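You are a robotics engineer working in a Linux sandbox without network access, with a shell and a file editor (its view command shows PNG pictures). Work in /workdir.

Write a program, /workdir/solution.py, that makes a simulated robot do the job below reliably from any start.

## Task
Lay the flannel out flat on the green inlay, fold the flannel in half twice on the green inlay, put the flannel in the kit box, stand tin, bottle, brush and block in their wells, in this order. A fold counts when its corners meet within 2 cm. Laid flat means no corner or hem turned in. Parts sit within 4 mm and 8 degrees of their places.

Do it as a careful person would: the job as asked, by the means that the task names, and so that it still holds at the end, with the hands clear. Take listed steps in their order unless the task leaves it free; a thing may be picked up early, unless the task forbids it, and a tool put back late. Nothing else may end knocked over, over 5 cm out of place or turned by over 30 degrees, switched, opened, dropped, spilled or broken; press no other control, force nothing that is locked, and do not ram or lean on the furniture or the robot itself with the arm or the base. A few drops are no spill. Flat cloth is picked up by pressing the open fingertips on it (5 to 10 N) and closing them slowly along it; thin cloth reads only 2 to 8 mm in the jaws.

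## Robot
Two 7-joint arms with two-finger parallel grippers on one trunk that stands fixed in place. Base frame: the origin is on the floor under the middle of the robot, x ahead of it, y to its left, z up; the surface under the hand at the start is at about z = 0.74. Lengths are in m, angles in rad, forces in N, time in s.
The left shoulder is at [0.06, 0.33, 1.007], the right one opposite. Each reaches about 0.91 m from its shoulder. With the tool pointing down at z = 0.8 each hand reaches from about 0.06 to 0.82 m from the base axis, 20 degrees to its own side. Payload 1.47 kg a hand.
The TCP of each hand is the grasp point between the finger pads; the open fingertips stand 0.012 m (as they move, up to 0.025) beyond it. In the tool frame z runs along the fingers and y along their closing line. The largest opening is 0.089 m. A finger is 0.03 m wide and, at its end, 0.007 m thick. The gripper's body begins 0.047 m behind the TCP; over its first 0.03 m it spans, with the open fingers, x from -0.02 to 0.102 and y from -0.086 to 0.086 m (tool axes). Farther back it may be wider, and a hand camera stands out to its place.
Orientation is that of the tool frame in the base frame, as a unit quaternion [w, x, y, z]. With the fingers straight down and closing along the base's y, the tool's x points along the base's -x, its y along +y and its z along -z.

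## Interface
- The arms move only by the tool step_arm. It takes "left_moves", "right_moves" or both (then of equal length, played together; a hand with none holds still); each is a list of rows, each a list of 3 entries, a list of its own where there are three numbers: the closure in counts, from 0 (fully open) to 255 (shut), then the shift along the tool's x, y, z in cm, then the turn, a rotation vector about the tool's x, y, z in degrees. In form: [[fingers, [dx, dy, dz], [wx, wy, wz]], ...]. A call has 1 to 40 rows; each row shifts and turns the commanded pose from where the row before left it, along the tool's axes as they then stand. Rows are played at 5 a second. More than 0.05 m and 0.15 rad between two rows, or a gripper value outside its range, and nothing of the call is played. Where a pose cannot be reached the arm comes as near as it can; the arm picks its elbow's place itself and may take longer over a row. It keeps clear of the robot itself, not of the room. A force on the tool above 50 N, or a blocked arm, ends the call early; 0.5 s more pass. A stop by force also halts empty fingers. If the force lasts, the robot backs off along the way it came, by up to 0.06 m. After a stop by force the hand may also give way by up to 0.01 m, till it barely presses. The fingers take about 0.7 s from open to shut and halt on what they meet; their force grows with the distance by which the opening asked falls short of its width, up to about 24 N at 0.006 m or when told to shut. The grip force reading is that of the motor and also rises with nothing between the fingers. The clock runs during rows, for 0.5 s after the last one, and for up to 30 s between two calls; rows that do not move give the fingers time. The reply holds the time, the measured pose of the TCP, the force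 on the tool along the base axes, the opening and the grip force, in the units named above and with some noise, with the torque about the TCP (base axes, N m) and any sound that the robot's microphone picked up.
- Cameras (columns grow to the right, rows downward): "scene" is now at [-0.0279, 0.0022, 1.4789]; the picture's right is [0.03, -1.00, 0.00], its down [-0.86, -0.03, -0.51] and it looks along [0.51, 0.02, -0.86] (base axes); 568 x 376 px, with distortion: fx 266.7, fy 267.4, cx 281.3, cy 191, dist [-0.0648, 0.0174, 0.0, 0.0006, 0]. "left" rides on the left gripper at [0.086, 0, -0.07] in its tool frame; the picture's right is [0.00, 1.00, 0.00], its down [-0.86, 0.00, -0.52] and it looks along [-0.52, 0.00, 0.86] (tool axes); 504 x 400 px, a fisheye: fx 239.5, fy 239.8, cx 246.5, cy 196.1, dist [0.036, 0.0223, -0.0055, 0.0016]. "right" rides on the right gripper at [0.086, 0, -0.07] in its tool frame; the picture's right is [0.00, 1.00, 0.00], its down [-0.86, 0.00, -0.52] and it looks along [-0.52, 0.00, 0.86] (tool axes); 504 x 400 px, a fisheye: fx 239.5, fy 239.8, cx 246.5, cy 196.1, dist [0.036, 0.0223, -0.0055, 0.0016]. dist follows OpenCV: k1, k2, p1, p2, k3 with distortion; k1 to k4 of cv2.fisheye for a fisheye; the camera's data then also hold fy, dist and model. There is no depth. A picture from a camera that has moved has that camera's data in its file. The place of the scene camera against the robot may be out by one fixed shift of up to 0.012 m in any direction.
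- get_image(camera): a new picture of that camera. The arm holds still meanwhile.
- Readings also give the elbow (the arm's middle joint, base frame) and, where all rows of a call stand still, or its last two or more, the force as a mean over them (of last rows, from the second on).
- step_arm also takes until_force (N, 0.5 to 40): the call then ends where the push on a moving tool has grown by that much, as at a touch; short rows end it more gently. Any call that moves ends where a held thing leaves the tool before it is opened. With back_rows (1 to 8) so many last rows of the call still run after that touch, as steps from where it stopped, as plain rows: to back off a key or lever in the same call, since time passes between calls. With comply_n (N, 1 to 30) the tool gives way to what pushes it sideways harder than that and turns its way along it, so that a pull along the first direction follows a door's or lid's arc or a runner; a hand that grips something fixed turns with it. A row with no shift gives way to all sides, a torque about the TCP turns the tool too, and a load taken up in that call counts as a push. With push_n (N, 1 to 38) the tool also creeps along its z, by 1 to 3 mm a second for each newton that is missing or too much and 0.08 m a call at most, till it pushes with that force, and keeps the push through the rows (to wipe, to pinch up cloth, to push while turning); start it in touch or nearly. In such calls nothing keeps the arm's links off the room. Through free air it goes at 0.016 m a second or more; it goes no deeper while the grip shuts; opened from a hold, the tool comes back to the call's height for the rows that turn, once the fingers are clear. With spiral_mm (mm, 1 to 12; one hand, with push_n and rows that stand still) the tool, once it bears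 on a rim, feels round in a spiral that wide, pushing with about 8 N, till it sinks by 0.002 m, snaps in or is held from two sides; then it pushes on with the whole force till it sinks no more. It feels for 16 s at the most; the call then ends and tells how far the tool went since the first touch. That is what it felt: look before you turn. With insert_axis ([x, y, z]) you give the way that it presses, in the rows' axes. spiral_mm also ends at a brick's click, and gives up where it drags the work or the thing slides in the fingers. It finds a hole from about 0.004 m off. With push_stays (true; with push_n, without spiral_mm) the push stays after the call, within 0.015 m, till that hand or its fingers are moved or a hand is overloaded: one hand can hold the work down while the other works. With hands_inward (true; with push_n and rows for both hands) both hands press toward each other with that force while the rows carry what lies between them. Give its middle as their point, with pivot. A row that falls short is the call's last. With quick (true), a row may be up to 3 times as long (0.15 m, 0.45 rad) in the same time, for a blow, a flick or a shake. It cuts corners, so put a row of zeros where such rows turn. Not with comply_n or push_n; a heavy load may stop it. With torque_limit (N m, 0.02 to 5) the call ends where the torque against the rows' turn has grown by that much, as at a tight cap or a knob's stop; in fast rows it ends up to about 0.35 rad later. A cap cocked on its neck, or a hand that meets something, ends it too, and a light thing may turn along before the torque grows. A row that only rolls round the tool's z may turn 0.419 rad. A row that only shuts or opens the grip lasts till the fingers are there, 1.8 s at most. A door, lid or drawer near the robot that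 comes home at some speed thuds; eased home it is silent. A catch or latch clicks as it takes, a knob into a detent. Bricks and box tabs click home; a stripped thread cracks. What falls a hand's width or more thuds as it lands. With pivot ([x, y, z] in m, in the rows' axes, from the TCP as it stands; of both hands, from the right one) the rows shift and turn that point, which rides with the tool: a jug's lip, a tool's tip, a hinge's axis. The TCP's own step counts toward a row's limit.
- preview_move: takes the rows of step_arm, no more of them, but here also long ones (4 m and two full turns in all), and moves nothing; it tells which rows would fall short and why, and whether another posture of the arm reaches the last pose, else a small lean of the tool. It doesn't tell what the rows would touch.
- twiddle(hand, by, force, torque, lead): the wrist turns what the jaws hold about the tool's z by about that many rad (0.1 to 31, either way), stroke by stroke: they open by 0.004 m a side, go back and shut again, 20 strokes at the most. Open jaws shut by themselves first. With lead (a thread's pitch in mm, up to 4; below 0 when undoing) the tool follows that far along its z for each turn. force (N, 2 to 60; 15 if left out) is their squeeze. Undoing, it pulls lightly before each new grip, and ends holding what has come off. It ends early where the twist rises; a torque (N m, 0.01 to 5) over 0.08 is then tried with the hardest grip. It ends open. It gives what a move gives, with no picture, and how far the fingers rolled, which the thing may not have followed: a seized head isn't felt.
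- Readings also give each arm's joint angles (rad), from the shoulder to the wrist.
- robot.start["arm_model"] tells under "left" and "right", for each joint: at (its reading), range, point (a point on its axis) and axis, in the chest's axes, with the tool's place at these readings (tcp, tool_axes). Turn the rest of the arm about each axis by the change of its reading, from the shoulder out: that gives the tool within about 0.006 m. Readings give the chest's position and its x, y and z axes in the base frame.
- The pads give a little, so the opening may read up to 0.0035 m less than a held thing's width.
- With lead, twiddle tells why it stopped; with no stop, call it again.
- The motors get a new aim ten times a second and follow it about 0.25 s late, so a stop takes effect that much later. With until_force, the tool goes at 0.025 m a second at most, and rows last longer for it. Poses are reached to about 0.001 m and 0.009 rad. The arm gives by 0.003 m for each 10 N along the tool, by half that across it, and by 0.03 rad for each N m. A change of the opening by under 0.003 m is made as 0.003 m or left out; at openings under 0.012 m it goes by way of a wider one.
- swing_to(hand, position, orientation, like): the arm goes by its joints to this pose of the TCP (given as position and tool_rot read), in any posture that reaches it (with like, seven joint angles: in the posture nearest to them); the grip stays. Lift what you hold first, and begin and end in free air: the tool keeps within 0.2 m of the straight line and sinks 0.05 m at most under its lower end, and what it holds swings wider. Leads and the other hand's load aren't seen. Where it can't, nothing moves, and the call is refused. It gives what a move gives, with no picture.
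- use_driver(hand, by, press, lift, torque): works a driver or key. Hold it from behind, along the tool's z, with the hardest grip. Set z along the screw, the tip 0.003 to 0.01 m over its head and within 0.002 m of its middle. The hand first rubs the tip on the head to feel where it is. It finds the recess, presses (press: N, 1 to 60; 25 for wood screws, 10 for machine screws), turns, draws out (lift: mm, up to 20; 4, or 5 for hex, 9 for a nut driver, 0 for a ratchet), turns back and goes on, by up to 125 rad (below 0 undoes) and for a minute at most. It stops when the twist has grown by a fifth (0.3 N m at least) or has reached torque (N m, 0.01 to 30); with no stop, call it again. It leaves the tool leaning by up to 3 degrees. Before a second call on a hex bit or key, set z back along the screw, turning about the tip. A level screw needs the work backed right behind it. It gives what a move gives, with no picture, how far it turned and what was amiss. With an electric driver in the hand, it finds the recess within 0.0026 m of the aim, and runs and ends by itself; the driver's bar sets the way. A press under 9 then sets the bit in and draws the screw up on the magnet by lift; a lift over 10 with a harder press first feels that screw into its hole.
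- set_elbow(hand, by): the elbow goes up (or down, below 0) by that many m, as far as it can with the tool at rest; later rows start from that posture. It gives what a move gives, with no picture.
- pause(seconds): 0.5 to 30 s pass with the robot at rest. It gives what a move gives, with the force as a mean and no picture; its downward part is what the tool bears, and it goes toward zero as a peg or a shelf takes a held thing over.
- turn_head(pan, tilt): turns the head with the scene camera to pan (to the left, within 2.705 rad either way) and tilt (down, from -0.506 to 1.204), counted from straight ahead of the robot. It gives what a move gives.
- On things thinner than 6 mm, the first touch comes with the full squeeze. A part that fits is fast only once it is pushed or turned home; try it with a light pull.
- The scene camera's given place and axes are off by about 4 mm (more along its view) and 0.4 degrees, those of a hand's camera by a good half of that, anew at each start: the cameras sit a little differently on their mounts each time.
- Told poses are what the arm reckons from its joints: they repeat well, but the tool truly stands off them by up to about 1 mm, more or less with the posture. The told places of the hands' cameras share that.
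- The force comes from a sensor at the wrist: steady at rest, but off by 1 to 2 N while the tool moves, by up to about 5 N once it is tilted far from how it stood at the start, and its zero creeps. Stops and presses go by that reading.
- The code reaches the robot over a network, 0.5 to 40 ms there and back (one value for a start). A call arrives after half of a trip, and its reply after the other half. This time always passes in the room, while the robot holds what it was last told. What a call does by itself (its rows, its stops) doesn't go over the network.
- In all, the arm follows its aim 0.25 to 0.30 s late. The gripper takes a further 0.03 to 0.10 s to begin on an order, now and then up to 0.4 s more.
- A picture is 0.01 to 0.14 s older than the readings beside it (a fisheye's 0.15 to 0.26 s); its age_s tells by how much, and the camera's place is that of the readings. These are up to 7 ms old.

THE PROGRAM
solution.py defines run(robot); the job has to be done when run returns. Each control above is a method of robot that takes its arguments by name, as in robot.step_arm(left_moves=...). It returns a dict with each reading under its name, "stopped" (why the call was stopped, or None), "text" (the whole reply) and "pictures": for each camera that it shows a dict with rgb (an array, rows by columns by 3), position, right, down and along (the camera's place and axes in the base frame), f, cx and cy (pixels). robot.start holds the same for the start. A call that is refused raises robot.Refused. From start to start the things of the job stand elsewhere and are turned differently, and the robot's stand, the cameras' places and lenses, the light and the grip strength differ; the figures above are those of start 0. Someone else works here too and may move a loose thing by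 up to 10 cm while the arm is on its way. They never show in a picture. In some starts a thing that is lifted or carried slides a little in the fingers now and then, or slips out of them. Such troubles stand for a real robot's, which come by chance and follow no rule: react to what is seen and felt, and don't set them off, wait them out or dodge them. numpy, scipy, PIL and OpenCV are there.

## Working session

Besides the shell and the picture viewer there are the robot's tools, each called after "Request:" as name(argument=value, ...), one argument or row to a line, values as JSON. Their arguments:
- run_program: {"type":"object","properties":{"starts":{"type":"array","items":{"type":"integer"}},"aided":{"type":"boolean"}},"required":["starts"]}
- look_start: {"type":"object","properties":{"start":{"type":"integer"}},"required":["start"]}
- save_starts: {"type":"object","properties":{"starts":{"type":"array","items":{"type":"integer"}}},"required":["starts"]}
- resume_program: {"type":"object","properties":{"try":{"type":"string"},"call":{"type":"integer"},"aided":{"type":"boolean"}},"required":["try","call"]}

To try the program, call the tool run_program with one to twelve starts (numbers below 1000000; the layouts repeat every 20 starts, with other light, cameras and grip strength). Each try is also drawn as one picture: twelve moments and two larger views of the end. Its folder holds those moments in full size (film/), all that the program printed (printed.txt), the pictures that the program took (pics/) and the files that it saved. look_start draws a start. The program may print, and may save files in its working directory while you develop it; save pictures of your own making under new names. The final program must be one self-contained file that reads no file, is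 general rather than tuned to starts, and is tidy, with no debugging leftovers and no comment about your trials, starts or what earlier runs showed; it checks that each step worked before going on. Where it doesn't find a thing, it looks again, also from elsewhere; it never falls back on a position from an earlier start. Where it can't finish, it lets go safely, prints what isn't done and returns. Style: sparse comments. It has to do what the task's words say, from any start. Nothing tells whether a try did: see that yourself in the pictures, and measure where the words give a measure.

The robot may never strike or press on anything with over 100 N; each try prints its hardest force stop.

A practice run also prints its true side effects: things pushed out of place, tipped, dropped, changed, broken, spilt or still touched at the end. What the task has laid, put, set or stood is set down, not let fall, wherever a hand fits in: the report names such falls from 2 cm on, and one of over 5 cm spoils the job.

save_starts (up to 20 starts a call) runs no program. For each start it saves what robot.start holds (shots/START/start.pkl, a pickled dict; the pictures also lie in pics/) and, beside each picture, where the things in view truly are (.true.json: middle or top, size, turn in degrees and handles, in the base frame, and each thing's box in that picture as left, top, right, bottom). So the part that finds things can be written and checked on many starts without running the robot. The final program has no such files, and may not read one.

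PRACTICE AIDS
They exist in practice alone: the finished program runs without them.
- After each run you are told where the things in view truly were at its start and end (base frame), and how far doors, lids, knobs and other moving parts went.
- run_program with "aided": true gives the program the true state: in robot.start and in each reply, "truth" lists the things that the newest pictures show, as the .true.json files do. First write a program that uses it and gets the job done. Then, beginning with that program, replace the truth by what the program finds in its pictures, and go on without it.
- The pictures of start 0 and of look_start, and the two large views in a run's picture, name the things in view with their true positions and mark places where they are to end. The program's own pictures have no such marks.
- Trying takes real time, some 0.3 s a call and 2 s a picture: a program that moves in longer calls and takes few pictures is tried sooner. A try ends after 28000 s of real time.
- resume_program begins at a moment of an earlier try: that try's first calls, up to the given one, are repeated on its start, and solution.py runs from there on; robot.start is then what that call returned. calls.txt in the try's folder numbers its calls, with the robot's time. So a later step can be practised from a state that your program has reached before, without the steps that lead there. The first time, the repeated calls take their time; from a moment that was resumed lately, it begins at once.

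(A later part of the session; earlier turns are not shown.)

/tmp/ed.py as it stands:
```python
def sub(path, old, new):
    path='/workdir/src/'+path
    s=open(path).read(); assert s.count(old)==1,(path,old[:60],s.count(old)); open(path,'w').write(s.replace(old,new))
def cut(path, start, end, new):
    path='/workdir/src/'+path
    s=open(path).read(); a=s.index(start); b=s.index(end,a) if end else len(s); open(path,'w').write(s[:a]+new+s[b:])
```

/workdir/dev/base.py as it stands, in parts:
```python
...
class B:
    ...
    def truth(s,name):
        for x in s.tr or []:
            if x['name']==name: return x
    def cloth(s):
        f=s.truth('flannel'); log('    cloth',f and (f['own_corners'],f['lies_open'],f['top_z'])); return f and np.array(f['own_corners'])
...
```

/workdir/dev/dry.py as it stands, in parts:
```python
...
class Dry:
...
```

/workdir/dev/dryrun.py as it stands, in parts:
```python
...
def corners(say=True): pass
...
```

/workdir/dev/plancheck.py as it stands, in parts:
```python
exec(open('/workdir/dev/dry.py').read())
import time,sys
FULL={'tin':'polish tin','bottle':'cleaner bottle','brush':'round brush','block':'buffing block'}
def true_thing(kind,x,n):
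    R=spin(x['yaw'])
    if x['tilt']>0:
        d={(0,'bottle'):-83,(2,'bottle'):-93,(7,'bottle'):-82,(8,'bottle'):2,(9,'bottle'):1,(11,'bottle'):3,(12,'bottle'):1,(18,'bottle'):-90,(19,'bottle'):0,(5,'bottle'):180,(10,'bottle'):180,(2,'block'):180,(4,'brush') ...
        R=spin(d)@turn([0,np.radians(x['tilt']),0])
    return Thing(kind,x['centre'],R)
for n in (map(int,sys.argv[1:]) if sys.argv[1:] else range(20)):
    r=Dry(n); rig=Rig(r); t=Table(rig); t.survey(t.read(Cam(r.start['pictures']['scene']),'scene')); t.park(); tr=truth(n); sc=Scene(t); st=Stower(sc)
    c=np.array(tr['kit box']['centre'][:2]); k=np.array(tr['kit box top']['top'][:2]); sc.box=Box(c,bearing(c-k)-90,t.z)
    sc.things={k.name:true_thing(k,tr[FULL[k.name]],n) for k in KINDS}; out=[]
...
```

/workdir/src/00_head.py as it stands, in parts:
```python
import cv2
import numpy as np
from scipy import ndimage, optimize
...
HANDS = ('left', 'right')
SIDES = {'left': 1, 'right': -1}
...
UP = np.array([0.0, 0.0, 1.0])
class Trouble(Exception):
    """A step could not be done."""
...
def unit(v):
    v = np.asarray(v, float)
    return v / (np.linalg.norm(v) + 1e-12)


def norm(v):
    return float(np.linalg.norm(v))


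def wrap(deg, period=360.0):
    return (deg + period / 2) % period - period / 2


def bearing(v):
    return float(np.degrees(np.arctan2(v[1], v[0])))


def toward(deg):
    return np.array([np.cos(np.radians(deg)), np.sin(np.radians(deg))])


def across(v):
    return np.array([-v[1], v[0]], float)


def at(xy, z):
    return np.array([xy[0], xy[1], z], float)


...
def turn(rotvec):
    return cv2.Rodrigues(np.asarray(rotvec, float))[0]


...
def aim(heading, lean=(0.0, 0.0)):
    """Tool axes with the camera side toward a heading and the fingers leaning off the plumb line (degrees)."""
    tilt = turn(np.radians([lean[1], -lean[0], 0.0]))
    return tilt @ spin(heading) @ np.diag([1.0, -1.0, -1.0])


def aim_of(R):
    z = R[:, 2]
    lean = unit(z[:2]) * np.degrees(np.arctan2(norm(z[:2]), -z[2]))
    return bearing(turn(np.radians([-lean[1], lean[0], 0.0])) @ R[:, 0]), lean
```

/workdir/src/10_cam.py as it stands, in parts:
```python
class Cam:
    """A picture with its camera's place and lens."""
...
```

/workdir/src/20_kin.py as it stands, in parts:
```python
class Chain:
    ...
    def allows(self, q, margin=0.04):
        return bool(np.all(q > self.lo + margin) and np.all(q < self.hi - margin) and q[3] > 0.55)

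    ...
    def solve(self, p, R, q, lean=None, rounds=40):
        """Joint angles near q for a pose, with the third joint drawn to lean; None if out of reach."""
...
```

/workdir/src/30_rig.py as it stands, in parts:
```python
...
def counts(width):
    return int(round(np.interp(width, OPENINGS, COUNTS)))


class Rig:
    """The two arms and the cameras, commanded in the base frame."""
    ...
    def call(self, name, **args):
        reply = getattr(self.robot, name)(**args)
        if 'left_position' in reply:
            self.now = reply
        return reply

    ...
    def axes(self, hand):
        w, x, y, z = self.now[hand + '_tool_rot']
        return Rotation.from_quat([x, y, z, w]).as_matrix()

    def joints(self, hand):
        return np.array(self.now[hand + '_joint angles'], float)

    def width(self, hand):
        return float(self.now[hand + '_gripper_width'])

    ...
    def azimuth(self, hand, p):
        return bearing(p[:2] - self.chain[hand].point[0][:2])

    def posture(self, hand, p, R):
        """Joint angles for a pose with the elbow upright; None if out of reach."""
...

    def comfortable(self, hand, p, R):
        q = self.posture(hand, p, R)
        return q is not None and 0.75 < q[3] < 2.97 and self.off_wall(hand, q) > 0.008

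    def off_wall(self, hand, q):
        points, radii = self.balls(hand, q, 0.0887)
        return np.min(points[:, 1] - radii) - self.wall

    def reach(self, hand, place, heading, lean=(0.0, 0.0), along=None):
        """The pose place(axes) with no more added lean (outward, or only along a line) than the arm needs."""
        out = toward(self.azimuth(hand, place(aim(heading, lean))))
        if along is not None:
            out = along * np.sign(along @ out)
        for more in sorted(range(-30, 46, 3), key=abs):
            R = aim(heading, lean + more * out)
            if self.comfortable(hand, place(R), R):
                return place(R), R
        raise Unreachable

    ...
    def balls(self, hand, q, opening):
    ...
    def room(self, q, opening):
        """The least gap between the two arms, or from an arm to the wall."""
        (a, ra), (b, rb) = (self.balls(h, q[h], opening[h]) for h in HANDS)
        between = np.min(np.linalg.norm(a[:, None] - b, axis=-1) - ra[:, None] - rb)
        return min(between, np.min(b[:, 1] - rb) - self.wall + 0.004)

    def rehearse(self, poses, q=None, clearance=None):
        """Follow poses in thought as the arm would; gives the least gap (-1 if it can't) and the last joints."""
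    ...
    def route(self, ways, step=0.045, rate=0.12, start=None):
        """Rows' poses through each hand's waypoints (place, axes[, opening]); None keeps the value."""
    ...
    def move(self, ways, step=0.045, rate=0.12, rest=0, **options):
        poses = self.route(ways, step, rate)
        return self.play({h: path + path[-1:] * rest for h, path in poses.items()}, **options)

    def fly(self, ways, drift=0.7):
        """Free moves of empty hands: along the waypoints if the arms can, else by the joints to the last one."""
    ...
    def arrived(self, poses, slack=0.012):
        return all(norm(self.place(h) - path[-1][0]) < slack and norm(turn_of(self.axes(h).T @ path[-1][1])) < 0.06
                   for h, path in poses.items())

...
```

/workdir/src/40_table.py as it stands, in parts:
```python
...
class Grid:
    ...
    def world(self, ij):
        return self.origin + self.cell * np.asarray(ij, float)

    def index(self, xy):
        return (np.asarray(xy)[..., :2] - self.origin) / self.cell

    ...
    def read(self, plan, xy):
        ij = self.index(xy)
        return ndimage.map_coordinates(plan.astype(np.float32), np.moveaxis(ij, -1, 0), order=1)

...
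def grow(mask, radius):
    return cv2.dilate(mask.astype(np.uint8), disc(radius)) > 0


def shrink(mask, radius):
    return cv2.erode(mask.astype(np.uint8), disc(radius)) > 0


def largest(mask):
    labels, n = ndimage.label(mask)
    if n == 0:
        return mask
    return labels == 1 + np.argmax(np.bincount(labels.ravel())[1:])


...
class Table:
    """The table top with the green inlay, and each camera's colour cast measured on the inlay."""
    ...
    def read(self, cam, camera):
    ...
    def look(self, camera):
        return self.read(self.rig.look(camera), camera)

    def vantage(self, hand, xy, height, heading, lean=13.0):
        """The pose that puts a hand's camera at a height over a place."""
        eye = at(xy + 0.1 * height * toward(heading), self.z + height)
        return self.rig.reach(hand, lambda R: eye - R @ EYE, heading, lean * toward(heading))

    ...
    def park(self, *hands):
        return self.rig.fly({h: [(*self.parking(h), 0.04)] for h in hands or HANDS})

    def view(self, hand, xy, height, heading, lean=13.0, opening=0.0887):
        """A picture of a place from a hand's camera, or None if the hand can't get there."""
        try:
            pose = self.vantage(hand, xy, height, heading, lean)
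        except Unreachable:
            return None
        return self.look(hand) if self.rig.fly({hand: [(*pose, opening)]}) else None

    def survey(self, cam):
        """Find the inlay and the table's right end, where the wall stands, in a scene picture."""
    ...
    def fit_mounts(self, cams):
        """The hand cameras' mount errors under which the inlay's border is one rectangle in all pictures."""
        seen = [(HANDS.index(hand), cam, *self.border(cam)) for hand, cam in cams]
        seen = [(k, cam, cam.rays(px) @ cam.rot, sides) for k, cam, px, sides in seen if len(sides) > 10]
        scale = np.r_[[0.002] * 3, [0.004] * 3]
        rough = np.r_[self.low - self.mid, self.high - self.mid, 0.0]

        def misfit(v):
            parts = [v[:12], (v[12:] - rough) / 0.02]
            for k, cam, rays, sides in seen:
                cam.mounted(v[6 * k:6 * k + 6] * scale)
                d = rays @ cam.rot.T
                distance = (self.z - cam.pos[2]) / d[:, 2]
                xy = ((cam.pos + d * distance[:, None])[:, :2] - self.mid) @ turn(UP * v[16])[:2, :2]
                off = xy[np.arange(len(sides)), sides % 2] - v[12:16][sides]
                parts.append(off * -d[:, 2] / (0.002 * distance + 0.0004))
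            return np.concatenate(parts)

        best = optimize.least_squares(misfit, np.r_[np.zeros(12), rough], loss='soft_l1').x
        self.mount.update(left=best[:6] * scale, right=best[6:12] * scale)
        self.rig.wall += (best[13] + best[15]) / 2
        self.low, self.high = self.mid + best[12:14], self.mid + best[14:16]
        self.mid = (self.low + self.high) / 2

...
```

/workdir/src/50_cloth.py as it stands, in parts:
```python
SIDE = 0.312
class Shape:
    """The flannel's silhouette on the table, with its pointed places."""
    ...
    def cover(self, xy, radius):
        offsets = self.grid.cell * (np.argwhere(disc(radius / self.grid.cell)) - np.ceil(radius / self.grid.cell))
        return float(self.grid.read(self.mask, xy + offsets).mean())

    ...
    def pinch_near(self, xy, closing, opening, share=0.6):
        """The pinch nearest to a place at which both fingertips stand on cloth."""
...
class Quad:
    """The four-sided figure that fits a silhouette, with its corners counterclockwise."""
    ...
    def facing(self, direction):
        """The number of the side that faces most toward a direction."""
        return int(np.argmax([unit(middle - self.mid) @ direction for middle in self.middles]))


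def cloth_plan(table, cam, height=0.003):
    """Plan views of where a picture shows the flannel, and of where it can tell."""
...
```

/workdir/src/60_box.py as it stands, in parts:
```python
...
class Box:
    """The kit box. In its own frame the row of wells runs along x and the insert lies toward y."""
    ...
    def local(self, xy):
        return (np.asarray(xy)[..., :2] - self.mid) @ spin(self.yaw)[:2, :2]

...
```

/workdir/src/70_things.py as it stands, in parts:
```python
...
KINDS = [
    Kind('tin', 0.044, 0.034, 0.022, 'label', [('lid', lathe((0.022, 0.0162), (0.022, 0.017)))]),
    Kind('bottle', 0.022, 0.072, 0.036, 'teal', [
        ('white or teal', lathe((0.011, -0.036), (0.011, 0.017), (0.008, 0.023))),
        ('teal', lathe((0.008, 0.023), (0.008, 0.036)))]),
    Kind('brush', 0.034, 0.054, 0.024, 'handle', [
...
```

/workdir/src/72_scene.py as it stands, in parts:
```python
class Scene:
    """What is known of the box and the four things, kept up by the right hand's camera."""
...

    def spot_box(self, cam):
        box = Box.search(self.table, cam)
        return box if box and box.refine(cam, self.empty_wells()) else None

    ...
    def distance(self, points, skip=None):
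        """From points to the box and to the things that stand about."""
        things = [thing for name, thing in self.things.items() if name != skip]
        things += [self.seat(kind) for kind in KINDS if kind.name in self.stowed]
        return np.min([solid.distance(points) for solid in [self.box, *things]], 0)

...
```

View /tmp/a.png

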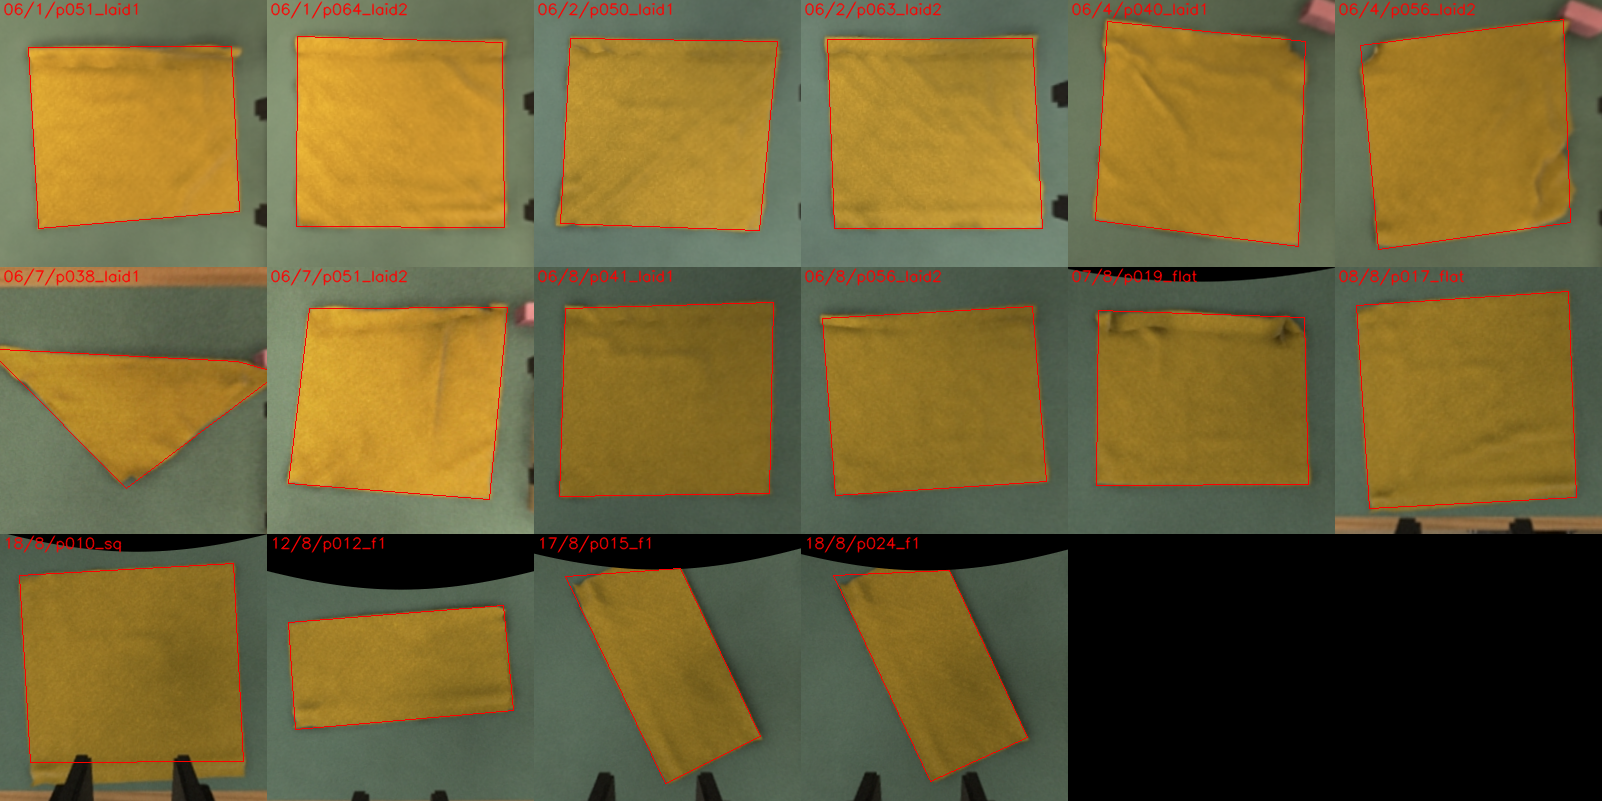

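```bash
cd /workdir && cat > src/80_pincers.py <<'E'
TIP = 0.025
PINCH = 0.04
ONE_LAYER, TWO_LAYERS = 0.0012, 0.0026


def low_edge(R):
    """Where along their width leaning fingertips bear on the table."""
    return -0.015 * float(np.clip(12 * R[2, 0], -1, 1))


class Hold:
    """Two pinches on the flannel, and how the hands stand to the line from the right one to the left one."""

    def __init__(self, poses, apart=0.0):
        self.apart = apart
        self.edge = {h: low_edge(R) for h, (_, R) in poses.items()}
        left, right = ((poses[h][0] + poses[h][1] @ (self.edge[h], 0, TIP))[:2] for h in HANDS)
        self.mid, self.angle, self.span = (left + right) / 2, bearing(left - right), norm(left - right)
        self.turn = {h: aim_of(R)[0] - self.angle for h, (_, R) in poses.items()}


class Pincers:
    """Pinches cloth up, carries it and lets it go, with one hand or both."""

    def __init__(self, scene):
        self.scene, self.table, self.rig = scene, scene.table, scene.rig

    def pose(self, hand, xy, z, heading, lean=(0.0, 0.0), edge=None):
        """The tool pose with the fingertips at a height over a place; near the table both are equally high."""
        def place(R):
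            x = low_edge(R) if edge is None else edge
            return at(xy, self.table.z + z + 0.015 * abs(R[2, 0]) + x * R[2, 0]) - R @ (x, 0, TIP)

        if z < 0.02:
            try:
                return self.rig.reach(hand, place, heading, lean, toward(heading))
            except Unreachable:
                pass
        p, R = self.rig.reach(hand, place, heading, lean)
        if z < 0.005 and abs(R[2, 1]) > 0.11:
            raise Unreachable
        return p, R

    def pair(self, hold, mid, z, angle, span=None, roll=0.0):
        e = toward(angle)
        return {h: self.pose(h, mid + SIDES[h] * e * (span or hold.span) / 2, z, angle + hold.turn[h],
                             roll * across(e) - SIDES[h] * hold.apart * e, hold.edge[h]) for h in HANDS}

    def glide(self, hold, start, end):
        """Stages between two (middle, height, angle) of a hold."""
        (mid0, z0, angle0), (mid1, z1, angle1) = start, end
        twist = wrap(angle1 - angle0)
        n = int(max(norm(mid1 - mid0) / 0.1, abs(z1 - z0) / 0.12, abs(twist) / 11)) + 1
        return [self.pair(hold, mid0 + u * (mid1 - mid0), z0 + u * (z1 - z0), angle0 + u * twist)
                for u in np.arange(1, n + 1) / n]

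    def poses(self):
        return {h: (self.rig.place(h), self.rig.axes(h)) for h in HANDS}

    def raised(self, poses, height, opening=None):
        return {h: (p + UP * height, R, opening) for h, (p, R) in poses.items()}

    def ways(self, stages):
        return {h: [stage[h] for stage in stages] for h in stages[0]}

    def clearance(self, hand, q, opening):
        points, radii = self.rig.balls(hand, q, opening)
        return np.min(self.scene.distance(points[2:]) - radii[2:])

    def feasible(self, stages, start=None):
        """Whether the arms can go through the stages, from where they are or from some poses."""
        q = {h: self.rig.joints(h) for h in HANDS}
        q.update({h: self.rig.posture(h, *pose) for h, pose in (start or {}).items()})
        if any(joints is None for joints in q.values()):
            return False
        state = start and {h: (*pose, PINCH) for h, pose in {**self.poses(), **start}.items()}
        poses = self.rig.route(self.ways(stages), start=state)
        return self.rig.rehearse(poses, q, self.clearance)[0] > (0.006 if start else 0.0)

    def holding(self, hands=HANDS):
        return all(self.rig.opening[h] == 0 and self.rig.width(h) > 0.0007 for h in hands)

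    def go(self, stages, step=0.035, **options):
        """Carry the cloth through the stages; tells whether it is still held at their end."""
        if not self.feasible(stages):
            return False
        stopped = self.rig.move(self.ways(stages), step, 0.1, **options)
        return not stopped and self.rig.arrived(self.ways(stages)) and self.holding(stages[0])

    def hover(self, poses, opening=PINCH):
        ways = self.ways([self.raised(poses, 0.09, opening)])
        if self.rig.fly(ways, drift=0.3):
            return True
        if len(poses) == 2:
            self.table.park()
            return all(self.rig.fly({h: ways[h]}, drift=0.3) for h in ('right', 'left'))
        return False

    def press(self, hands, openings, force, slides=None, direction=(0.0, 0.0)):
        """Keep the fingertips on the table with a force while the jaws move, and the hands by some slides."""
        slides = np.zeros(len(openings)) if slides is None else slides
        moves = {}
        for hand in hands:
            way = self.rig.axes(hand).T @ at(direction, 0) * 100
            moves[hand + '_moves'] = [[counts(w), (way * s).tolist(), [0, 0, 0]] for w, s in zip(openings, slides)]
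            self.rig.opening[hand] = openings[-1]
        self.rig.call('step_arm', push_n=force, **moves)

    def pinch(self, tries, force, least=None):
        """Pinch at one set of poses after the other, until each hand holds at least its thickness of cloth."""
        todo = list(tries[0])
        for poses in tries:
            poses = {h: poses[h] for h in todo}
            self.rig.move(self.ways([self.raised(poses, 0.03, PINCH), poses]), 0.03)
            self.press(todo, [PINCH] * 3 + [0.031, 0.022, 0.0135, 0, 0], force)
            self.rig.move(self.ways([self.raised(poses, 0.035)]), rest=3)
            todo = [h for h in todo if self.rig.width(h) < (least or {}).get(h, ONE_LAYER)]
            if not todo:
                return True
            partly = [h for h in todo if self.holding([h])]
            if partly:
                self.rig.move({h: [poses[h]] for h in partly}, 0.012)
                self.press(partly, [0, 0.014, 0.024, 0.034, PINCH + 0.004, PINCH + 0.004], 6)
        return False

    def unpinch(self, hands, outward):
        """Open on the table so that the outer fingers smooth the hem out, and lift the hands."""
        self.press(hands, [0, 0, 0.014, 0.022, 0.03, 0.038, 0.038], 5, [0, 0, 0.007, 0.004, 0.004, 0.004, 0], outward)
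        self.rig.move({h: [(self.rig.place(h) + UP * 0.1, None)] for h in hands})

    def release(self, hands=HANDS, onward=(0.0, 0.0)):
        """Open a little and lift the hands away."""
        self.rig.move({h: [(None, None, 0.022), (None, None), (self.rig.place(h) + at(onward, 0.03), None),
                           (self.rig.place(h) + at(onward, 0.1), None)] for h in hands})

    def abandon(self, home):
        """Bring whatever is still held back over the inlay, lower it and let go."""
        rig = self.rig
        hands = [h for h in HANDS if self.holding([h])]
        for hand in HANDS:
            if hand not in hands and rig.place(hand)[2] < self.table.z + 0.1:
                self.release([hand])
        try:
            if len(hands) == 2:
                hold = Hold(self.poses(), 15.0 * (norm(rig.place('left') - rig.place('right')) < 0.2))
                low = rig.place('left')[2] < self.table.z + 0.12 and self.table.on_inlay(hold.mid)
                high = (hold.mid, 0.3, hold.angle)
                stages = [self.pair(hold, hold.mid, 0.02, hold.angle)] if low else [
                    self.pair(hold, *high), *self.glide(hold, high, (home - (0.08, 0), 0.3, 90)),
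                    *self.glide(hold, (home - (0.08, 0), 0.3, 90), (home + (0.06, 0), 0.03, 90))]
                self.go(stages)
            elif hands:
                hand, p = hands[0], rig.place(hands[0])
                self.table.park(*set(HANDS) - {hand})
                heading, side = aim_of(rig.axes(hand))[0], np.array([0, SIDES[hand]])
                low = p[2] < self.table.z + 0.12 and self.table.on_inlay(p)
                spots = [(p, 0.02)] if low else [(p, 0.42), (home - 0.1 * side, 0.42), (home + 0.1 * side, 0.03)]
                self.go([{hand: self.pose(hand, xy[:2], z, heading)} for xy, z in spots])
        except Unreachable:
            pass
        if hands:
            self.release(hands)
E
cat > src/85_flannel.py <<'E'
# Ways of the fingertips while they lay hanging cloth down: distance along the table, and height.
LAY_FLAT = [(-0.31, 0.35), (-0.30, 0.275), (-0.20, 0.165), (-0.09, 0.055), (0.0, 0.008)]
LAY_FOLD = [(-0.24, 0.15), (-0.14, 0.115), (-0.07, 0.07), (-0.025, 0.033), (0.0, 0.008)]
LAY_IN_BOX = [(-0.13, 0.14), (-0.05, 0.11), (0.0, 0.07), (0.035, 0.035), (0.058, 0.016)]
FLIPS = [(0, 0), (0, 180), (180, 0), (180, 180)]


class Flannel:
    """Lays the flannel flat, folds it twice and puts it in the box."""

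    def __init__(self, scene):
        self.scene, self.table, self.rig = scene, scene.table, scene.rig
        self.hands = Pincers(scene)
        self.home = self.table.mid + (-0.06, 0.04)
        self.let_go_at = []

    def see(self, hand, xy, height=0.42, thickness=0.003):
        """The silhouette from straight above a place, and whether all of it shows."""
        for heading in (0, -90 * SIDES[hand], 90 * SIDES[hand]):
            cam = self.table.view(hand, xy - 0.1 * height * toward(heading), height, heading, 10.0, 0.04)
            if cam:
                mask, known = cloth_plan(self.table, cam, thickness)
                if mask.sum() * self.table.grid.cell ** 2 < 0.002:
                    break
                return Shape(self.table.grid, mask), not (grow(mask, 2) & ~known).any()
        return None, False

    def overview(self, xy=None, height=0.42, thickness=0.003):
        """The whole silhouette, looked for in other places too if it isn't at the expected one."""
        spots = [self.home if xy is None else xy, self.table.mid + (0, 0.15), self.scene.box.mid, self.table.mid]
        for spot in spots:
            for _ in range(3):
                hand = 'left' if spot[1] > self.table.low[1] + 0.08 else 'right'
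                self.table.park(*set(HANDS) - {hand})
                shape, whole = self.see(hand, spot, height, thickness)
                if shape is None:
                    break
                if whole and norm(shape.mid - spot) < 0.25 * height:
                    return shape
                spot, height = shape.mid, 0.46
            if shape:
                return shape
        raise Trouble('the flannel is not to be seen')

    def closer(self, shape, hand, tip):
        """The silhouette and a tip of it as a hovering hand sees them; no tip if it has gone."""
        mask, known = cloth_plan(self.table, self.table.look(hand))
        near = known & (np.linalg.norm(self.table.grid.xy - tip, axis=-1) < 0.09)
        if not (mask & near).any():
            return shape, None
        shape = Shape(self.table.grid, largest(np.where(near, mask, shape.mask)))
        seen = min((place for place, _, _ in shape.tips(155)), key=lambda place: norm(place - tip), default=None)
        return shape, seen if seen is not None and norm(seen - tip) < 0.03 else None

    def unmoved(self, shape, poses, thickness=0.003):
        """Whether the hovering hands see the flannel where it was."""
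        for hand, (p, _) in poses.items():
            mask, known = cloth_plan(self.table, self.table.look(hand), thickness)
            near = known & (np.linalg.norm(self.table.grid.xy - p[:2], axis=-1) < 0.11)
            if shrink((mask ^ shape.mask) & near, 2).sum() * self.table.grid.cell ** 2 > 0.00015:
                return False
        return True

    def pinch_tips(self, shape, tips, offsets, headings, hovering=False):
        """Pinch the flannel at some offsets from its tips, as seen from close by."""
        def poses(deeper):
            spots = {h: shape.pinch_near(tips[h] + offsets[h], across(toward(headings[h])), PINCH, 0.7) for h in tips}
            return {h: self.hands.pose(h, xy + deeper * unit(shape.mid - xy), 0.004, headings[h]) for h, xy in spots.items()}

        tips = dict(tips)
        if not self.hands.hover(poses(0.0)):
            return False
        for hand in tips:
            shape, tips[hand] = self.closer(shape, hand, tips[hand])
            if tips[hand] is None:
                return False
        return self.hands.pinch([poses(deeper) for deeper in (0.0, 0.006, 0.014)], 8)

    def draw_out(self, shape, tips):
        """Hang the flannel from the first tip that the left hand can take and draw it out across the inlay."""
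        hands, way = self.hands, toward(58)
        start = self.table.mid + (-0.18, -0.14)
        for tip, inward, _ in tips:
            for flip in (0, 180):
                heading = bearing(-inward) + flip
                try:
                    pinch = {'left': hands.pose('left', tip + 0.02 * inward, 0.004, heading)}
                    stages = [hands.raised(pinch, 0.2)] + [
                        {'left': hands.pose('left', start + u * way, z, 58 + flip)}
                        for u, z in ((0.0, 0.445), (0.39, 0.045), (0.45, 0.011))]
                except Unreachable:
                    continue
                if abs(wrap(heading - self.rig.azimuth('left', tip))) < 160 and hands.feasible(stages, pinch):
                    held = self.pinch_tips(shape, {'left': tip}, {'left': 0.0}, {'left': heading})
                    return held and hands.go(stages, 0.04)
        return False

    def lay_flat(self, hold, side, span=None):
        """Stages that hang the flannel from a hold and lay it out, ahead (side 1) or toward the robot."""
        end = self.home + (side * 0.115, 0)
        hang = (end + (side * LAY_FLAT[0][0], 0), LAY_FLAT[0][1], 90)
        rise = [self.hands.pair(hold, hold.mid, 0.12, hold.angle), *self.hands.glide(hold, (hold.mid, 0.12, hold.angle), hang)]
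        return rise, [self.hands.pair(hold, end + (side * u, 0), z, 90, span) for u, z in LAY_FLAT]

    def hang_and_lay(self, side, taut):
        """Lift what both hands hold, draw it taut and lay it out."""
        hands = self.hands
        hold = Hold(hands.poses())
        if not hands.go(self.lay_flat(hold, side)[0], 0.04, rest=2):
            return False
        span = hold.span
        if span < taut - 0.006:
            self.rig.move(hands.ways(self.lay_flat(hold, side, taut)[1][:1]), 0.02, until_force=2.0)
            span += norm(self.rig.place('left') - self.rig.place('right')) - norm(
                np.subtract(*(p for p, _ in self.lay_flat(hold, side)[1][0].values()))) - 0.006
        lay = self.lay_flat(hold, side, span)[1]
        if not hands.holding() or not hands.go(lay):
            return False
        self.let_go_at = [p[:2] for p, _ in lay[-1].values()]
        hands.unpinch(HANDS, (side, 0))
        return True

    def open_heap(self, shape):
        """Draw the flannel out by a tip, take a second one a side's length away, and spread it between them."""
        hands = self.hands
        tips = shape.tips()
        tips.sort(key=lambda tip: shape.cover(tip[0], 0.05) + 0.05 * sum(norm(tip[0] - other[0]) < 0.07 for other in tips))
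        for last in (False, True):
            if not self.draw_out(shape, tips):
                return False
            held = self.rig.place('left')[:2]
            cam = self.table.view('right', held - 0.24 * toward(58), 0.34, -60, 0.0, 0.04)
            mask = cloth_plan(self.table, cam)[0] if cam else None
            if cam is None or mask.sum() < 500:
                return False
            shape = Shape(self.table.grid, mask)
            tips = sorted(shape.tips(150), key=lambda tip: -norm(tip[0] - held))
            if last or not tips or norm(tips[0][0] - held) > 0.33:
                break
            hands.release(['left'], 0.02 * toward(58))
            self.table.park('right')
        tips = [tip for tip, _, _ in tips if norm(tip - held) > 0.19]
        for tip in sorted(tips, key=lambda tip: 2 * abs(norm(tip - held) - 0.285) + shape.cover(tip, 0.04)):
            for heading in bearing(held - tip) + np.array([0, 180]):
                try:
                    pinch = {'left': hands.poses()['left'], 'right': hands.pose('right', tip, 0.004, heading)}
                    if not hands.feasible(sum(self.lay_flat(Hold(pinch), 1), []), pinch):
                        continue
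                except Unreachable:
                    continue
                held = self.pinch_tips(shape, {'right': tip}, {'right': 0.0}, {'right': heading})
                return held and self.hang_and_lay(1, 0.35)
        return False

    def hems(self, shape):
        """Pairs of tips that look like the two ends of one hem, the likeliest first."""
        found = []
        for (a, _, angle_a), (b, _, angle_b) in itertools.combinations(shape.tips(125), 2):
            length, bulge = norm(a - b), shape.bulge(a, b)
            if 0.26 < length < 0.335 and bulge < 0.03:
                cost = 8 * abs(length - SIDE + 0.004) + 6 * bulge + (abs(angle_a - 92) + abs(angle_b - 92)) / 200
                cost += 0.2 * sum(norm(end - spot) < 0.07 for end in (a, b) for spot in self.let_go_at)
                found.append((cost, a, b))
        return [(a, b) for _, a, b in sorted(found, key=lambda hem: hem[0])]

    def plan_spread(self, shape):
        """The likeliest hem that the hands can take: its tips, the pinches' offsets, the headings, the way to lay."""
        for ends in self.hems(shape):
            for a, b in sorted((ends, ends[::-1]), key=lambda pair: pair[1][1] - pair[0][1]):
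                e = unit(a - b)
                side = 1 if across(e) @ (shape.mid - a) > 0 else -1
                tips = {'left': a, 'right': b}
                offsets = {h: 0.028 * side * across(e) - 0.014 * SIDES[h] * e for h in HANDS}
                for flips in FLIPS if abs(wrap(bearing(e) - 90)) < 115 else []:
                    headings = {h: bearing(e) + flip for h, flip in zip(HANDS, flips)}
                    try:
                        pinch = {h: self.hands.pose(h, tips[h] + offsets[h], 0.004, headings[h]) for h in HANDS}
                        if self.hands.feasible(sum(self.lay_flat(Hold(pinch), side), []), pinch):
                            return tips, offsets, headings, side
                    except Unreachable:
                        continue
        return None

    def square_up(self, shape, quad):
        """Smooth a skewed flannel outward along its short diagonal."""
        k = int(np.argmin(quad.diagonals))
        a, b = sorted(quad.corners[[k, k + 2]], key=lambda corner: -corner[1])
        e, pull = unit(a - b), np.ptp(quad.diagonals) / 4 + 0.004
        for turns in itertools.product((90, -90, 0, 180), repeat=2):
            try:
                down, out = ({h: self.hands.pose(h, corner + SIDES[h] * e * (slide - 0.03), 0.003, bearing(e) + by)
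                              for h, corner, by in zip(HANDS, (a, b), turns)} for slide in (0.0, pull))
            except Unreachable:
                continue
            if self.hands.feasible([out, self.hands.raised(out, 0.09)], down):
                if self.hands.hover(down, 0.02) and self.unmoved(shape, down):
                    self.rig.move(self.hands.ways([down]), 0.03)
                    self.rig.move(self.hands.ways([down] * 2 + [out] * 3), 0.003, push_n=6)
                    self.rig.move({h: [(self.rig.place(h) + UP * 0.09, None)] for h in HANDS}, 0.02)
                return

    def fetch(self, shape):
        """Bring the flannel back onto the inlay."""
        hands, grid = self.hands, self.table.grid
        hand = 'left' if shape.mid[1] > self.table.low[1] + 0.1 else 'right'
        inside = np.minimum(ndimage.distance_transform_edt(shape.mask) * grid.cell, 0.03)[shape.mask]
        spots = grid.xy[shape.mask]
        level = np.minimum(self.scene.distance(np.c_[spots, np.full(len(spots), self.table.z + Box.RIM)]), 0.022)
        spot = spots[np.argmax(inside + level - 0.02 * np.linalg.norm(spots - shape.mid, axis=1))]
        for heading in self.rig.azimuth(hand, spot) + np.array([0, 60, -60, 120, -120]):
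            pinch = {hand: hands.pose(hand, spot, 0.004, heading)}
            if hands.feasible([hands.raised(pinch, 0.05), hands.raised(pinch, 0.2)], pinch) and hands.hover(pinch):
                self.rig.move(hands.ways([pinch]), 0.005, until_force=4)
                hands.pinch([{hand: hands.poses()[hand]}] * 2, 8)
                hands.go([{hand: hands.pose(hand, spot, 0.2, heading)}])
                return

    def is_flat(self, shape, quad):
        on_inlay = all(self.table.on_inlay(corner, 0.004) for corner in quad.corners)
        return on_inlay and np.abs(quad.sides - SIDE).max() < 0.013 and quad.blunt < 0.012 and quad.stray < 0.009

    def flatten(self):
        """Work the flannel until it lies flat and square; gives its silhouette."""
        spreads = squarings = 0
        for _ in range(24):
            shape = self.overview()
            quad = Quad(shape)
            try:
                if self.is_flat(shape, quad):
                    if np.ptp(quad.diagonals) < 0.007 or squarings == 3:
                        return shape
                    squarings += 1
                    self.square_up(shape, quad)
                    continue
                plan = self.plan_spread(shape) if spreads < 5 and shape.area > 0.38 * SIDE ** 2 else None
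                spreads, squarings = spreads + 1 if plan else 0, 0
                if plan:
                    done = self.pinch_tips(shape, *plan[:3]) and self.hang_and_lay(plan[3], SIDE - 0.03)
                elif self.table.on_inlay(shape.mid, 0.04):
                    done = self.open_heap(shape)
                else:
                    done = self.fetch(shape)
            except Unreachable:
                done = False
            if not done:
                self.hands.abandon(self.home)
        raise Trouble('the flannel does not lie flat')

    def fold(self, shape, spots, apart, mid, angle, rolls, least=None):
        """Pinch a line up, so that the flannel hangs in two halves, and lay it down with that line at a place."""
        hands, onward = self.hands, toward(angle - 90)

        def stages(hold):
            hang = (mid + LAY_FOLD[0][0] * onward, 0.175, angle)
            rise = [hands.pair(hold, hold.mid, z, hold.angle) for z in (0.09, 0.17)]
            rise += hands.glide(hold, (hold.mid, 0.175, hold.angle), hang)
            return rise, [hands.pair(hold, mid + u * onward, z, angle, roll=roll) for (u, z), roll in zip(LAY_FOLD, rolls)]

        e = unit(spots[0][0] - spots[0][1])
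        for flips in [(0, 180)] if apart else FLIPS:
            try:
                tries = [{h: hands.pose(h, xy + 0.002 * across(e), 0.003, bearing(e) + flip, -SIDES[h] * apart * e)
                          for h, xy, flip in zip(HANDS, ends, flips)} for ends in spots]
                if not hands.feasible(sum(stages(Hold(tries[0], apart)), []), tries[0]):
                    continue
                if not hands.hover(tries[0]) or not self.unmoved(shape, tries[0]):
                    return False
                if not hands.pinch(tries, 10 if least else 8, least):
                    break
                rise, lay = stages(Hold(hands.poses(), apart))
            except Unreachable:
                continue
            if hands.go(rise, 0.03, rest=2) and hands.go(lay, 0.025):
                hands.release(HANDS, 0.02 * onward if rolls[-1] else (0.0, 0.0))
                return True
            break
        hands.abandon(self.home)
        return False

    def fold_once(self, shape):
        quad = Quad(shape)
        k = quad.facing(toward(88))
        a, b = quad.middles[k], quad.middles[k - 2]
        spots = [(a - inset * unit(a - b), b + inset * unit(a - b)) for inset in (0.013, 0.018, 0.024)]
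        mid = self.table.mid + (-0.05, 0.03) + 0.08 * toward(-65)
        self.fold(shape, spots, 0.0, mid, 25, (0, 0, 5, 10, 15))
        return mid - 0.06 * toward(-65)

    def fold_twice(self, shape):
        quad = Quad(shape)
        k = min(np.argsort(quad.sides)[2:], key=lambda side: -quad.middles[side] @ toward(115))
        hem, e = quad.middles[k], unit(quad.middles[k] - quad.middles[k - 2])
        e = across(unit(quad.middles[k - 1] - quad.middles[k - 3]))
        e *= np.sign(e @ toward(115))
        spots = [(hem - inset * e, hem - 0.146 * e) for inset in (0.004, 0.004, 0.001, 0.008)]
        mid = self.table.mid + (0.03, -0.02)
        self.fold(shape, spots, 15.0, mid, 90, (0,) * 5, {'left': TWO_LAYERS})
        return mid - (0.055, 0)

    def is_folded(self, shape, times):
        """Whether the silhouette is as small and trim as it is when the corners meet."""
        quad = Quad(shape)
        short, long = np.sort(quad.sides).reshape(2, 2)
        over = np.r_[2 * (short - SIDE / 2), long - SIDE if times == 1 else 2 * (long - SIDE / 2)]
        return over.min() > -0.025 and over.max() < 0.03 and quad.blunt < 0.016 and quad.stray < 0.014

    def scoop(self, poses, back):
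        """Close on a fold from beyond it, with the inner fingers staying where they stand."""
        hands = self.hands
        self.rig.move(hands.ways([hands.raised(poses, 0.035, 0.036), poses]), 0.02)
        openings = np.array([0.036, 0.036, 0.03, 0.025, 0.019, 0.0135, 0, 0, 0])
        hands.press(HANDS, openings, 7, -np.diff(np.maximum(openings, 0.008), prepend=0.036) / 2, back)

    def into_box(self, shape):
        """Take the folded flannel by its fold and slide it into the box over the near rim."""
        hands, box, quad = self.hands, self.scene.box, Quad(shape)
        k = quad.facing(toward(0))
        e = unit(quad.corners[(k + 1) % 4] - quad.corners[k])
        back, bay = across(e), box.world(Box.BAY)
        poses = {h: hands.pose(h, quad.middles[k] + 0.013 * back + SIDES[h] * 0.069 * e, 0.006,
                               bearing(SIDES[h] * e), 7 * back - SIDES[h] * 15 * e) for h in HANDS}

        def stages(hold, angle, height):
            onward = toward(angle - 90)
            lifted, over = (hold.mid + 0.12 * back, height, hold.angle), (bay + LAY_IN_BOX[0][0] * onward, height, angle)
            rise = [hands.pair(hold, hold.mid + u * back, z, hold.angle) for u, z in ((0.01, 0.045), (0.05, 0.12), (0.12, 0.19))]
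            carry = [hands.pair(hold, *lifted), *hands.glide(hold, lifted, over)]
            return rise, carry, [hands.pair(hold, bay + u * onward, z, angle) for u, z in LAY_IN_BOX]

        square = wrap(box.yaw - 85, 90) + 85
        for angle, height in itertools.product(square + np.array([0, 5, -5, 10, -10]), (0.26, 0.22, 0.19)):
            try:
                if not hands.feasible(sum(stages(Hold(poses, 15.0), angle, height), []), poses):
                    continue
                if not hands.hover(poses, 0.036) or not self.unmoved(shape, poses, 0.008):
                    return
                self.scoop(poses, back)
                hold = Hold(hands.poses(), 15.0)
                hold.span -= 0.004
                rise, carry, lay = stages(hold, angle, height)
            except Unreachable:
                continue
            if hands.go(rise, 0.03) and hands.go(carry, 0.03) and hands.go(lay, 0.02, until_force=12):
                hands.release()
                return
            break
        hands.abandon(self.home)

    def is_in_box(self, shape):
        return np.abs(self.scene.box.local(shape.line) - Box.BAY).max() < 0.106 and self.is_folded(shape, 2)

    def put_away(self):
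        for _ in range(5):
            shape = self.flatten()
            shape = self.overview(self.fold_once(shape), 0.42, 0.005)
            if not self.is_folded(shape, 1):
                continue
            shape = self.overview(self.fold_twice(shape), 0.26, 0.008)
            if not self.is_folded(shape, 2):
                continue
            self.scene.find_box()
            self.into_box(shape)
            if self.is_in_box(self.overview(self.scene.box.world(Box.BAY), 0.3, 0.016)):
                return
        raise Trouble('the flannel is not folded in the box')
E
python3 - <<'E'
exec(open('/tmp/ed.py').read())
sub('00_head.py',"import cv2\n","import itertools\n\nimport cv2\n")
sub('40_table.py',"    def vantage(","""    def on_inlay(self, xy, margin=0.0):
        return bool(np.all(xy[:2] > self.low + margin) and np.all(xy[:2] < self.high - margin))

    def vantage(""")
sub('72_scene.py',"    def spot_box(","""    def find_box(self):
        \"\"\"Check from above that the box stands where it stood, else look for it anew.\"\"\"
        self.table.park('left')
        cam = self.table.view('right', self.box.mid, 0.3, self.rig.azimuth('right', self.box.mid))
        box = cam and self.spot_box(cam)
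        if box and norm(box.mid - self.box.mid) < 0.01:
            self.box = box
        else:
            self.survey()

    def spot_box(""")
sub('85_flannel.py',"""        hem, e = quad.middles[k], unit(quad.middles[k] - quad.middles[k - 2])
        e = across(unit(quad.middles[k - 1] - quad.middles[k - 3]))
""","""        hem, e = quad.middles[k], across(unit(quad.middles[k - 1] - quad.middles[k - 3]))
""")
sub('85_flannel.py',"headings, hovering=False)","headings)")
E
cat > dev/drycloth.py <<'E'
import sys,time
exec(open('/workdir/dev/dry.py').read())
src=open('/workdir/dev/plancheck.py').read(); exec(src[src.index('FULL='):src.index('for n in')])
def poly(t,P):
    m=np.zeros(t.grid.shape,np.uint8); cv2.fillPoly(m,[np.int32(np.round(t.grid.index(np.array(P))))[:,::-1]],1); return Shape(t.grid,m>0)
def rect(t,c,a,b,ang,skew=0): return poly(t,[c+toward(ang)*u*a/2+across(toward(ang))*(v*b/2+u*skew) for u,v in((1,1),(-1,1),(-1,-1),(1,-1))])
Flannel.closer=lambda s,shape,h,tip:(shape,tip); Flannel.unmoved=lambda *a:True
_ab=Pincers.abandon
def ab(s,h): out.append('ABANDON'); _ab(s,h)
Pincers.abandon=ab
_go=Pincers.go
def go(s,st,*a,**k):
    r=_go(s,st,*a,**k); LE.append(max(norm(aim_of(x[h][1])[1]) for x in st for h in x))
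    if not r: out.append('GOFAIL')
    return r
Pincers.go=go
for n in (map(int,sys.argv[1:]) if sys.argv[1:] else range(20)):
    r=Dry(n); rig=Rig(r); t=Table(rig); t.survey(t.read(Cam(r.start['pictures']['scene']),'scene')); t.park(); tr=truth(n); sc=Scene(t); t.look=lambda h:True
    c=np.array(tr['kit box']['centre'][:2]); k=np.array(tr['kit box top']['top'][:2]); sc.box=Box(c,bearing(c-k)-90,t.z)
    sc.things={k.name:true_thing(k,tr[FULL[k.name]],n) for k in KINDS}; out=[]; f=Flannel(sc); G=t.mid; H=f.home; t0=time.time()
    def step(name,fn,shape,xy=H,h=0.42):
        global cloth_plan,LE
        LE=[0]; cloth_plan=lambda *a:(shape.mask,np.ones_like(shape.mask)); f.overview(xy,h); ta=r.t
        try: x=fn(shape)
        except Unreachable: x='UNREACH'
        out.append('%s%s(%d,%ds)'%(name,'' if x is True or isinstance(x,np.ndarray) or x is None else ' '+str(x).upper(),max(LE),r.t-ta))
    def heap(s):
        global cloth_plan
        A=G+(-0.18,-0.14)+0.45*toward(58); cone=poly(t,[A,A-toward(75)*0.27,A-toward(58)*0.39,A-toward(42)*0.28]); cloth_plan=lambda *a:(cone.mask,None); return f.open_heap(s)
    def spread(away):
        def fn(s):
            f.let_go_at=[p for p,_,_ in s.tips() if (p-s.mid)@toward(away)>0]; f_h=f.hems; f.hems=lambda s:f_h(s)[:1]; plan=f.plan_spread(s); f.hems=f_h
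            return bool(plan) and f.pinch_tips(s,*plan[:3]) and f.hang_and_lay(plan[3],SIDE-0.03)
        return fn
    step('heap',heap,poly(t,[G+(-0.18,-0.05),G+(-0.05,0.07),G+(0.13,0),G+(0,-0.05)]))
    for nm,away,ang in(('near',0,0),('far',180,0),('L',-60,30),('R',60,-30),('L0',-90,0),('R0',90,0)): step(nm,spread(away),rect(t,H,.312,.312,ang) if ang==0 else rect(t,H+(0.02,0),.312,.312,ang))
    for sk in(0.01,-0.01): step('sq',lambda s:f.square_up(s,Quad(s)) or (r.t-0>0),rect(t,H,.312,.312,0,sk))
    step('f1',f.fold_once,rect(t,H,.312,.312,3))
    c=G+(-0.05,0.03)+0.02*toward(-65); step('f2',f.fold_twice,rect(t,c,.312,.158,25),c)
    c=G+(-0.025,-0.02); step('box',f.into_box,rect(t,c,.16,.16,0),c,0.26); b=sc.box.world(Box.BAY); step('in',lambda s:bool(f.is_in_box(s)),rect(t,b,.16,.16,sc.box.yaw),b,0.3)
    step('fetch',lambda s:f.fetch(s) or f.hands.holding(['right']),rect(t,b,.16,.16,sc.box.yaw),b); _ab(f.hands,H)
    print(n,np.round(G,2),' '.join(out),'short',r.short,'gap %.3f'%r.worst,'sw',r.swings,'%.0fs'%(time.time()-t0),flush=True)
E
timeout 570 python3 dev/drycloth.py 8 0 6 5 13 2>&1 | cut -c1-330
```

```text
  DRY swing refused right -0.001
8 [0.53 0.2 ] heap FALSE(0,22s) near(26,21s) far(0,18s) L(26,22s) R(26,19s) L0(26,20s) R0(26,23s) sq(0,11s) sq(0,11s) f1(14,17s) f2(14,19s) ABANDON box(0,0s) in(0,0s) fetch(0,11s) short 0 gap 0.003 sw 15 12s
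  DRY swing refused right -0.007
  DRY swing refused right -0.007
0 [0.47 0.1 ] heap(0,42s) near(17,22s) far(0,21s) L(14,17s) R(14,19s) L0(14,26s) R0(14,20s) sq(0,11s) sq(0,7s) f1(14,17s) f2(14,15s) box(14,17s) in(0,0s) fetch(0,11s) short 0 gap 0.018 sw 15 5s
  DRY swing refused right -0.009
  DRY short right [0.688 0.115 0.777] 90.0 [ 0.53  1.35  0.03  0.52  0.32  1.11 -1.16]
  DRY short right [0.684 0.115 0.877] 90.0 None
  DRY short left [0.746 0.206 0.803] 25.0 None
6 [0.62 0.21] heap FALSE(0,20s) near(41,22s) far(20,17s) L(41,18s) R(41,20s) L0 FALSE(0,0s) R0(41,21s) sq(0,11s) sq(0,11s) f1(15,16s) f2(17,19s) ABANDON box(0,0s) in(0,0s) fetch(0,11s) short 3 gap 0.019 sw 12 19s
  DRY short left [0.7   0.038 0.805] 25.0 [ 0.55  1.32 -0.09  0.42 -0.24  1.5   0.99]
5 [0.58 0.05] heap(2,42s) near(20,18s) far(0,21s) L(20,18s) R(20,19s) L0(26,21s) R0(20,23s) sq(0,11s) sq(0,7s) f1(19,20s) f2(14,16s) box(17,18s) in(0,0s) fetch(0,11s) short 1 gap 0.005 sw 11 10s
13 [0.48 0.21] heap(0,42s) near(17,21s) far(0,21s) L(17,18s) R(17,20s) L0(20,19s) R0(17,22s) sq(0,16s) sq(0,11s) f1(14,17s) f2(14,16s) ABANDON box(0,0s) in(0,0s) fetch(0,11s) short 0 gap 0.003 sw 13 8s
```

```bash
cd /workdir && python3 - <<'E'
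exec(open('/tmp/ed.py').read())
sub('30_rig.py',"def comfortable(self, hand, p, R):","def comfortable(self, hand, p, R, bend=0.75):")
sub('30_rig.py',"q is not None and 0.75 < q[3]","q is not None and bend < q[3]")
sub('30_rig.py',"if self.comfortable(hand, place(R), R):","if self.comfortable(hand, place(R), R, 0.96):")
s=open('/workdir/dev/drycloth.py').read()
s=s.replace("for n in (map","""import os
if os.environ.get('WHY'):
    _re=Rig.rehearse
    def re(s,poses,q=None,cl=None):
        g,e=_re(s,poses,q,cl)
        if cl and g<=0.006:
            qq=dict(q); op=dict(s.opening)
            for k,stage in enumerate(zip(*poses.values())):
                bad=None
                for h,(p,R,w) in zip(poses,stage):
                    x=s.chain[h].solve(p,R,qq[h],rounds=10); op[h]=w
                    if x is None or not s.chain[h].allows(x): bad=('limit',h,x if x is None else np.round(x,2)); break
                    qq[h]=x
                    if cl(h,x,w)<=0.006: bad=('scene',h)
                if not bad and s.off_wall('right',qq['right'])<=0.002: bad=('wall',np.round(qq['right'],2))
                if not bad and s.room(qq,op)<=0.006: bad=('arms',)
                if bad: print('   why',len(out),k,'/',len(poses[h]),round(g,3),*bad,[np.round(x[0],2) for x in stage]); break
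        return g,e
    Rig.rehearse=re
    _rc=Rig.reach
    def rc(s,h,place,hd,lean=(0,0),along=None):
        try: return _rc(s,h,place,hd,lean,along)
        except Unreachable:
            if along is None: print('   unreach',len(out),h,np.round(place(aim(hd,lean)),2),round(hd))
            raise
    Rig.reach=rc
for n in (map""")
open('/workdir/dev/drycloth.py','w').write(s)
E
WHY=1 timeout 570 python3 dev/drycloth.py 8 6 13 2>&1 | cut -c1-230 | awk '{k=$1$2$7; c[k]++; if(c[k]<=3||$1~/^[0-9]/)print}'
```

```text
   unreach 4 left [0.3  0.2  0.77] 150
   unreach 4 left [0.3  0.2  0.77] 150
   unreach 5 right [0.61 0.37 0.77] -180
   unreach 5 right [0.61 0.37 0.77] 0
   unreach 5 right [0.61 0.37 0.77] -180
   unreach 5 right [0.61 0.37 0.77] 0
   unreach 6 left [0.38 0.19 0.94] 160
   unreach 6 left [0.38 0.19 0.94] 160
   why 11 14 / 32 -0.016 wall [ 0.78 -0.31 -0.13  2.23  0.2   1.07  2.11] [array([0.37, 0.08, 1.03]), array([ 0.37, -0.05,  1.03])]
   why 11 14 / 30 -0.012 wall [ 0.76 -0.3  -0.15  2.31  0.2   1.08  2.06] [array([0.36, 0.05, 0.99]), array([ 0.36, -0.07,  0.99])]
   why 11 15 / 30 -0.015 wall [ 0.73 -0.32 -0.17  2.4   0.19  1.07  2.01] [array([0.34, 0.02, 0.96]), array([ 0.35, -0.1 ,  0.96])]
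   unreach 15 right [0.47 0.34 1.18] 27
8 [0.53 0.2 ] heap(0,42s) near(29,21s) far(2,18s) L(29,22s) R(29,19s) L0 FALSE(0,0s) R0(26,23s) sq(0,11s) sq(0,11s) f1(14,17s) f2(14,19s) ABANDON box(0,0s) in(0,0s) fetch(0,11s) short 0 gap 0.009 sw 15 11s
  DRY swing refused right -0.011
   unreach 3 right [0.76 0.13 1.11] 90
   unreach 3 right [0.52 0.23 0.96] -130
   unreach 3 right [0.76 0.13 1.11] 90
   unreach 3 right [0.52 0.23 0.96] -130
   unreach 5 right [0.7  0.38 0.77] -180
   unreach 5 right [0.7  0.38 0.77] 0
   unreach 6 left [0.47 0.2  0.94] 160
   unreach 15 right [0.56 0.35 1.18] 14
6 [0.62 0.21] heap FALSE(0,20s) near(44,22s) far(29,19s) L FALSE(0,0s) R(44,23s) L0 FALSE(0,0s) R0(44,21s) sq(0,11s) sq(0,11s) f1(17,17s) f2(21,19s) ABANDON box(0,0s) in(0,0s) fetch(0,11s) short 0 gap 0.021 sw 14 19s
   unreach 4 left [0.25 0.21 0.77] 150
   unreach 11 right [ 0.28 -0.19  1.03] -93
   unreach 11 right [ 0.28 -0.19  0.99] -93
13 [0.48 0.21] heap(0,42s) near(20,21s) far(0,21s) L(20,18s) R(20,20s) L0 FALSE(0,0s) R0(20,22s) sq(0,16s) sq(0,11s) f1(14,17s) f2(14,16s) ABANDON box(0,0s) in(0,0s) fetch(0,11s) short 0 gap 0.012 sw 13 9s
```

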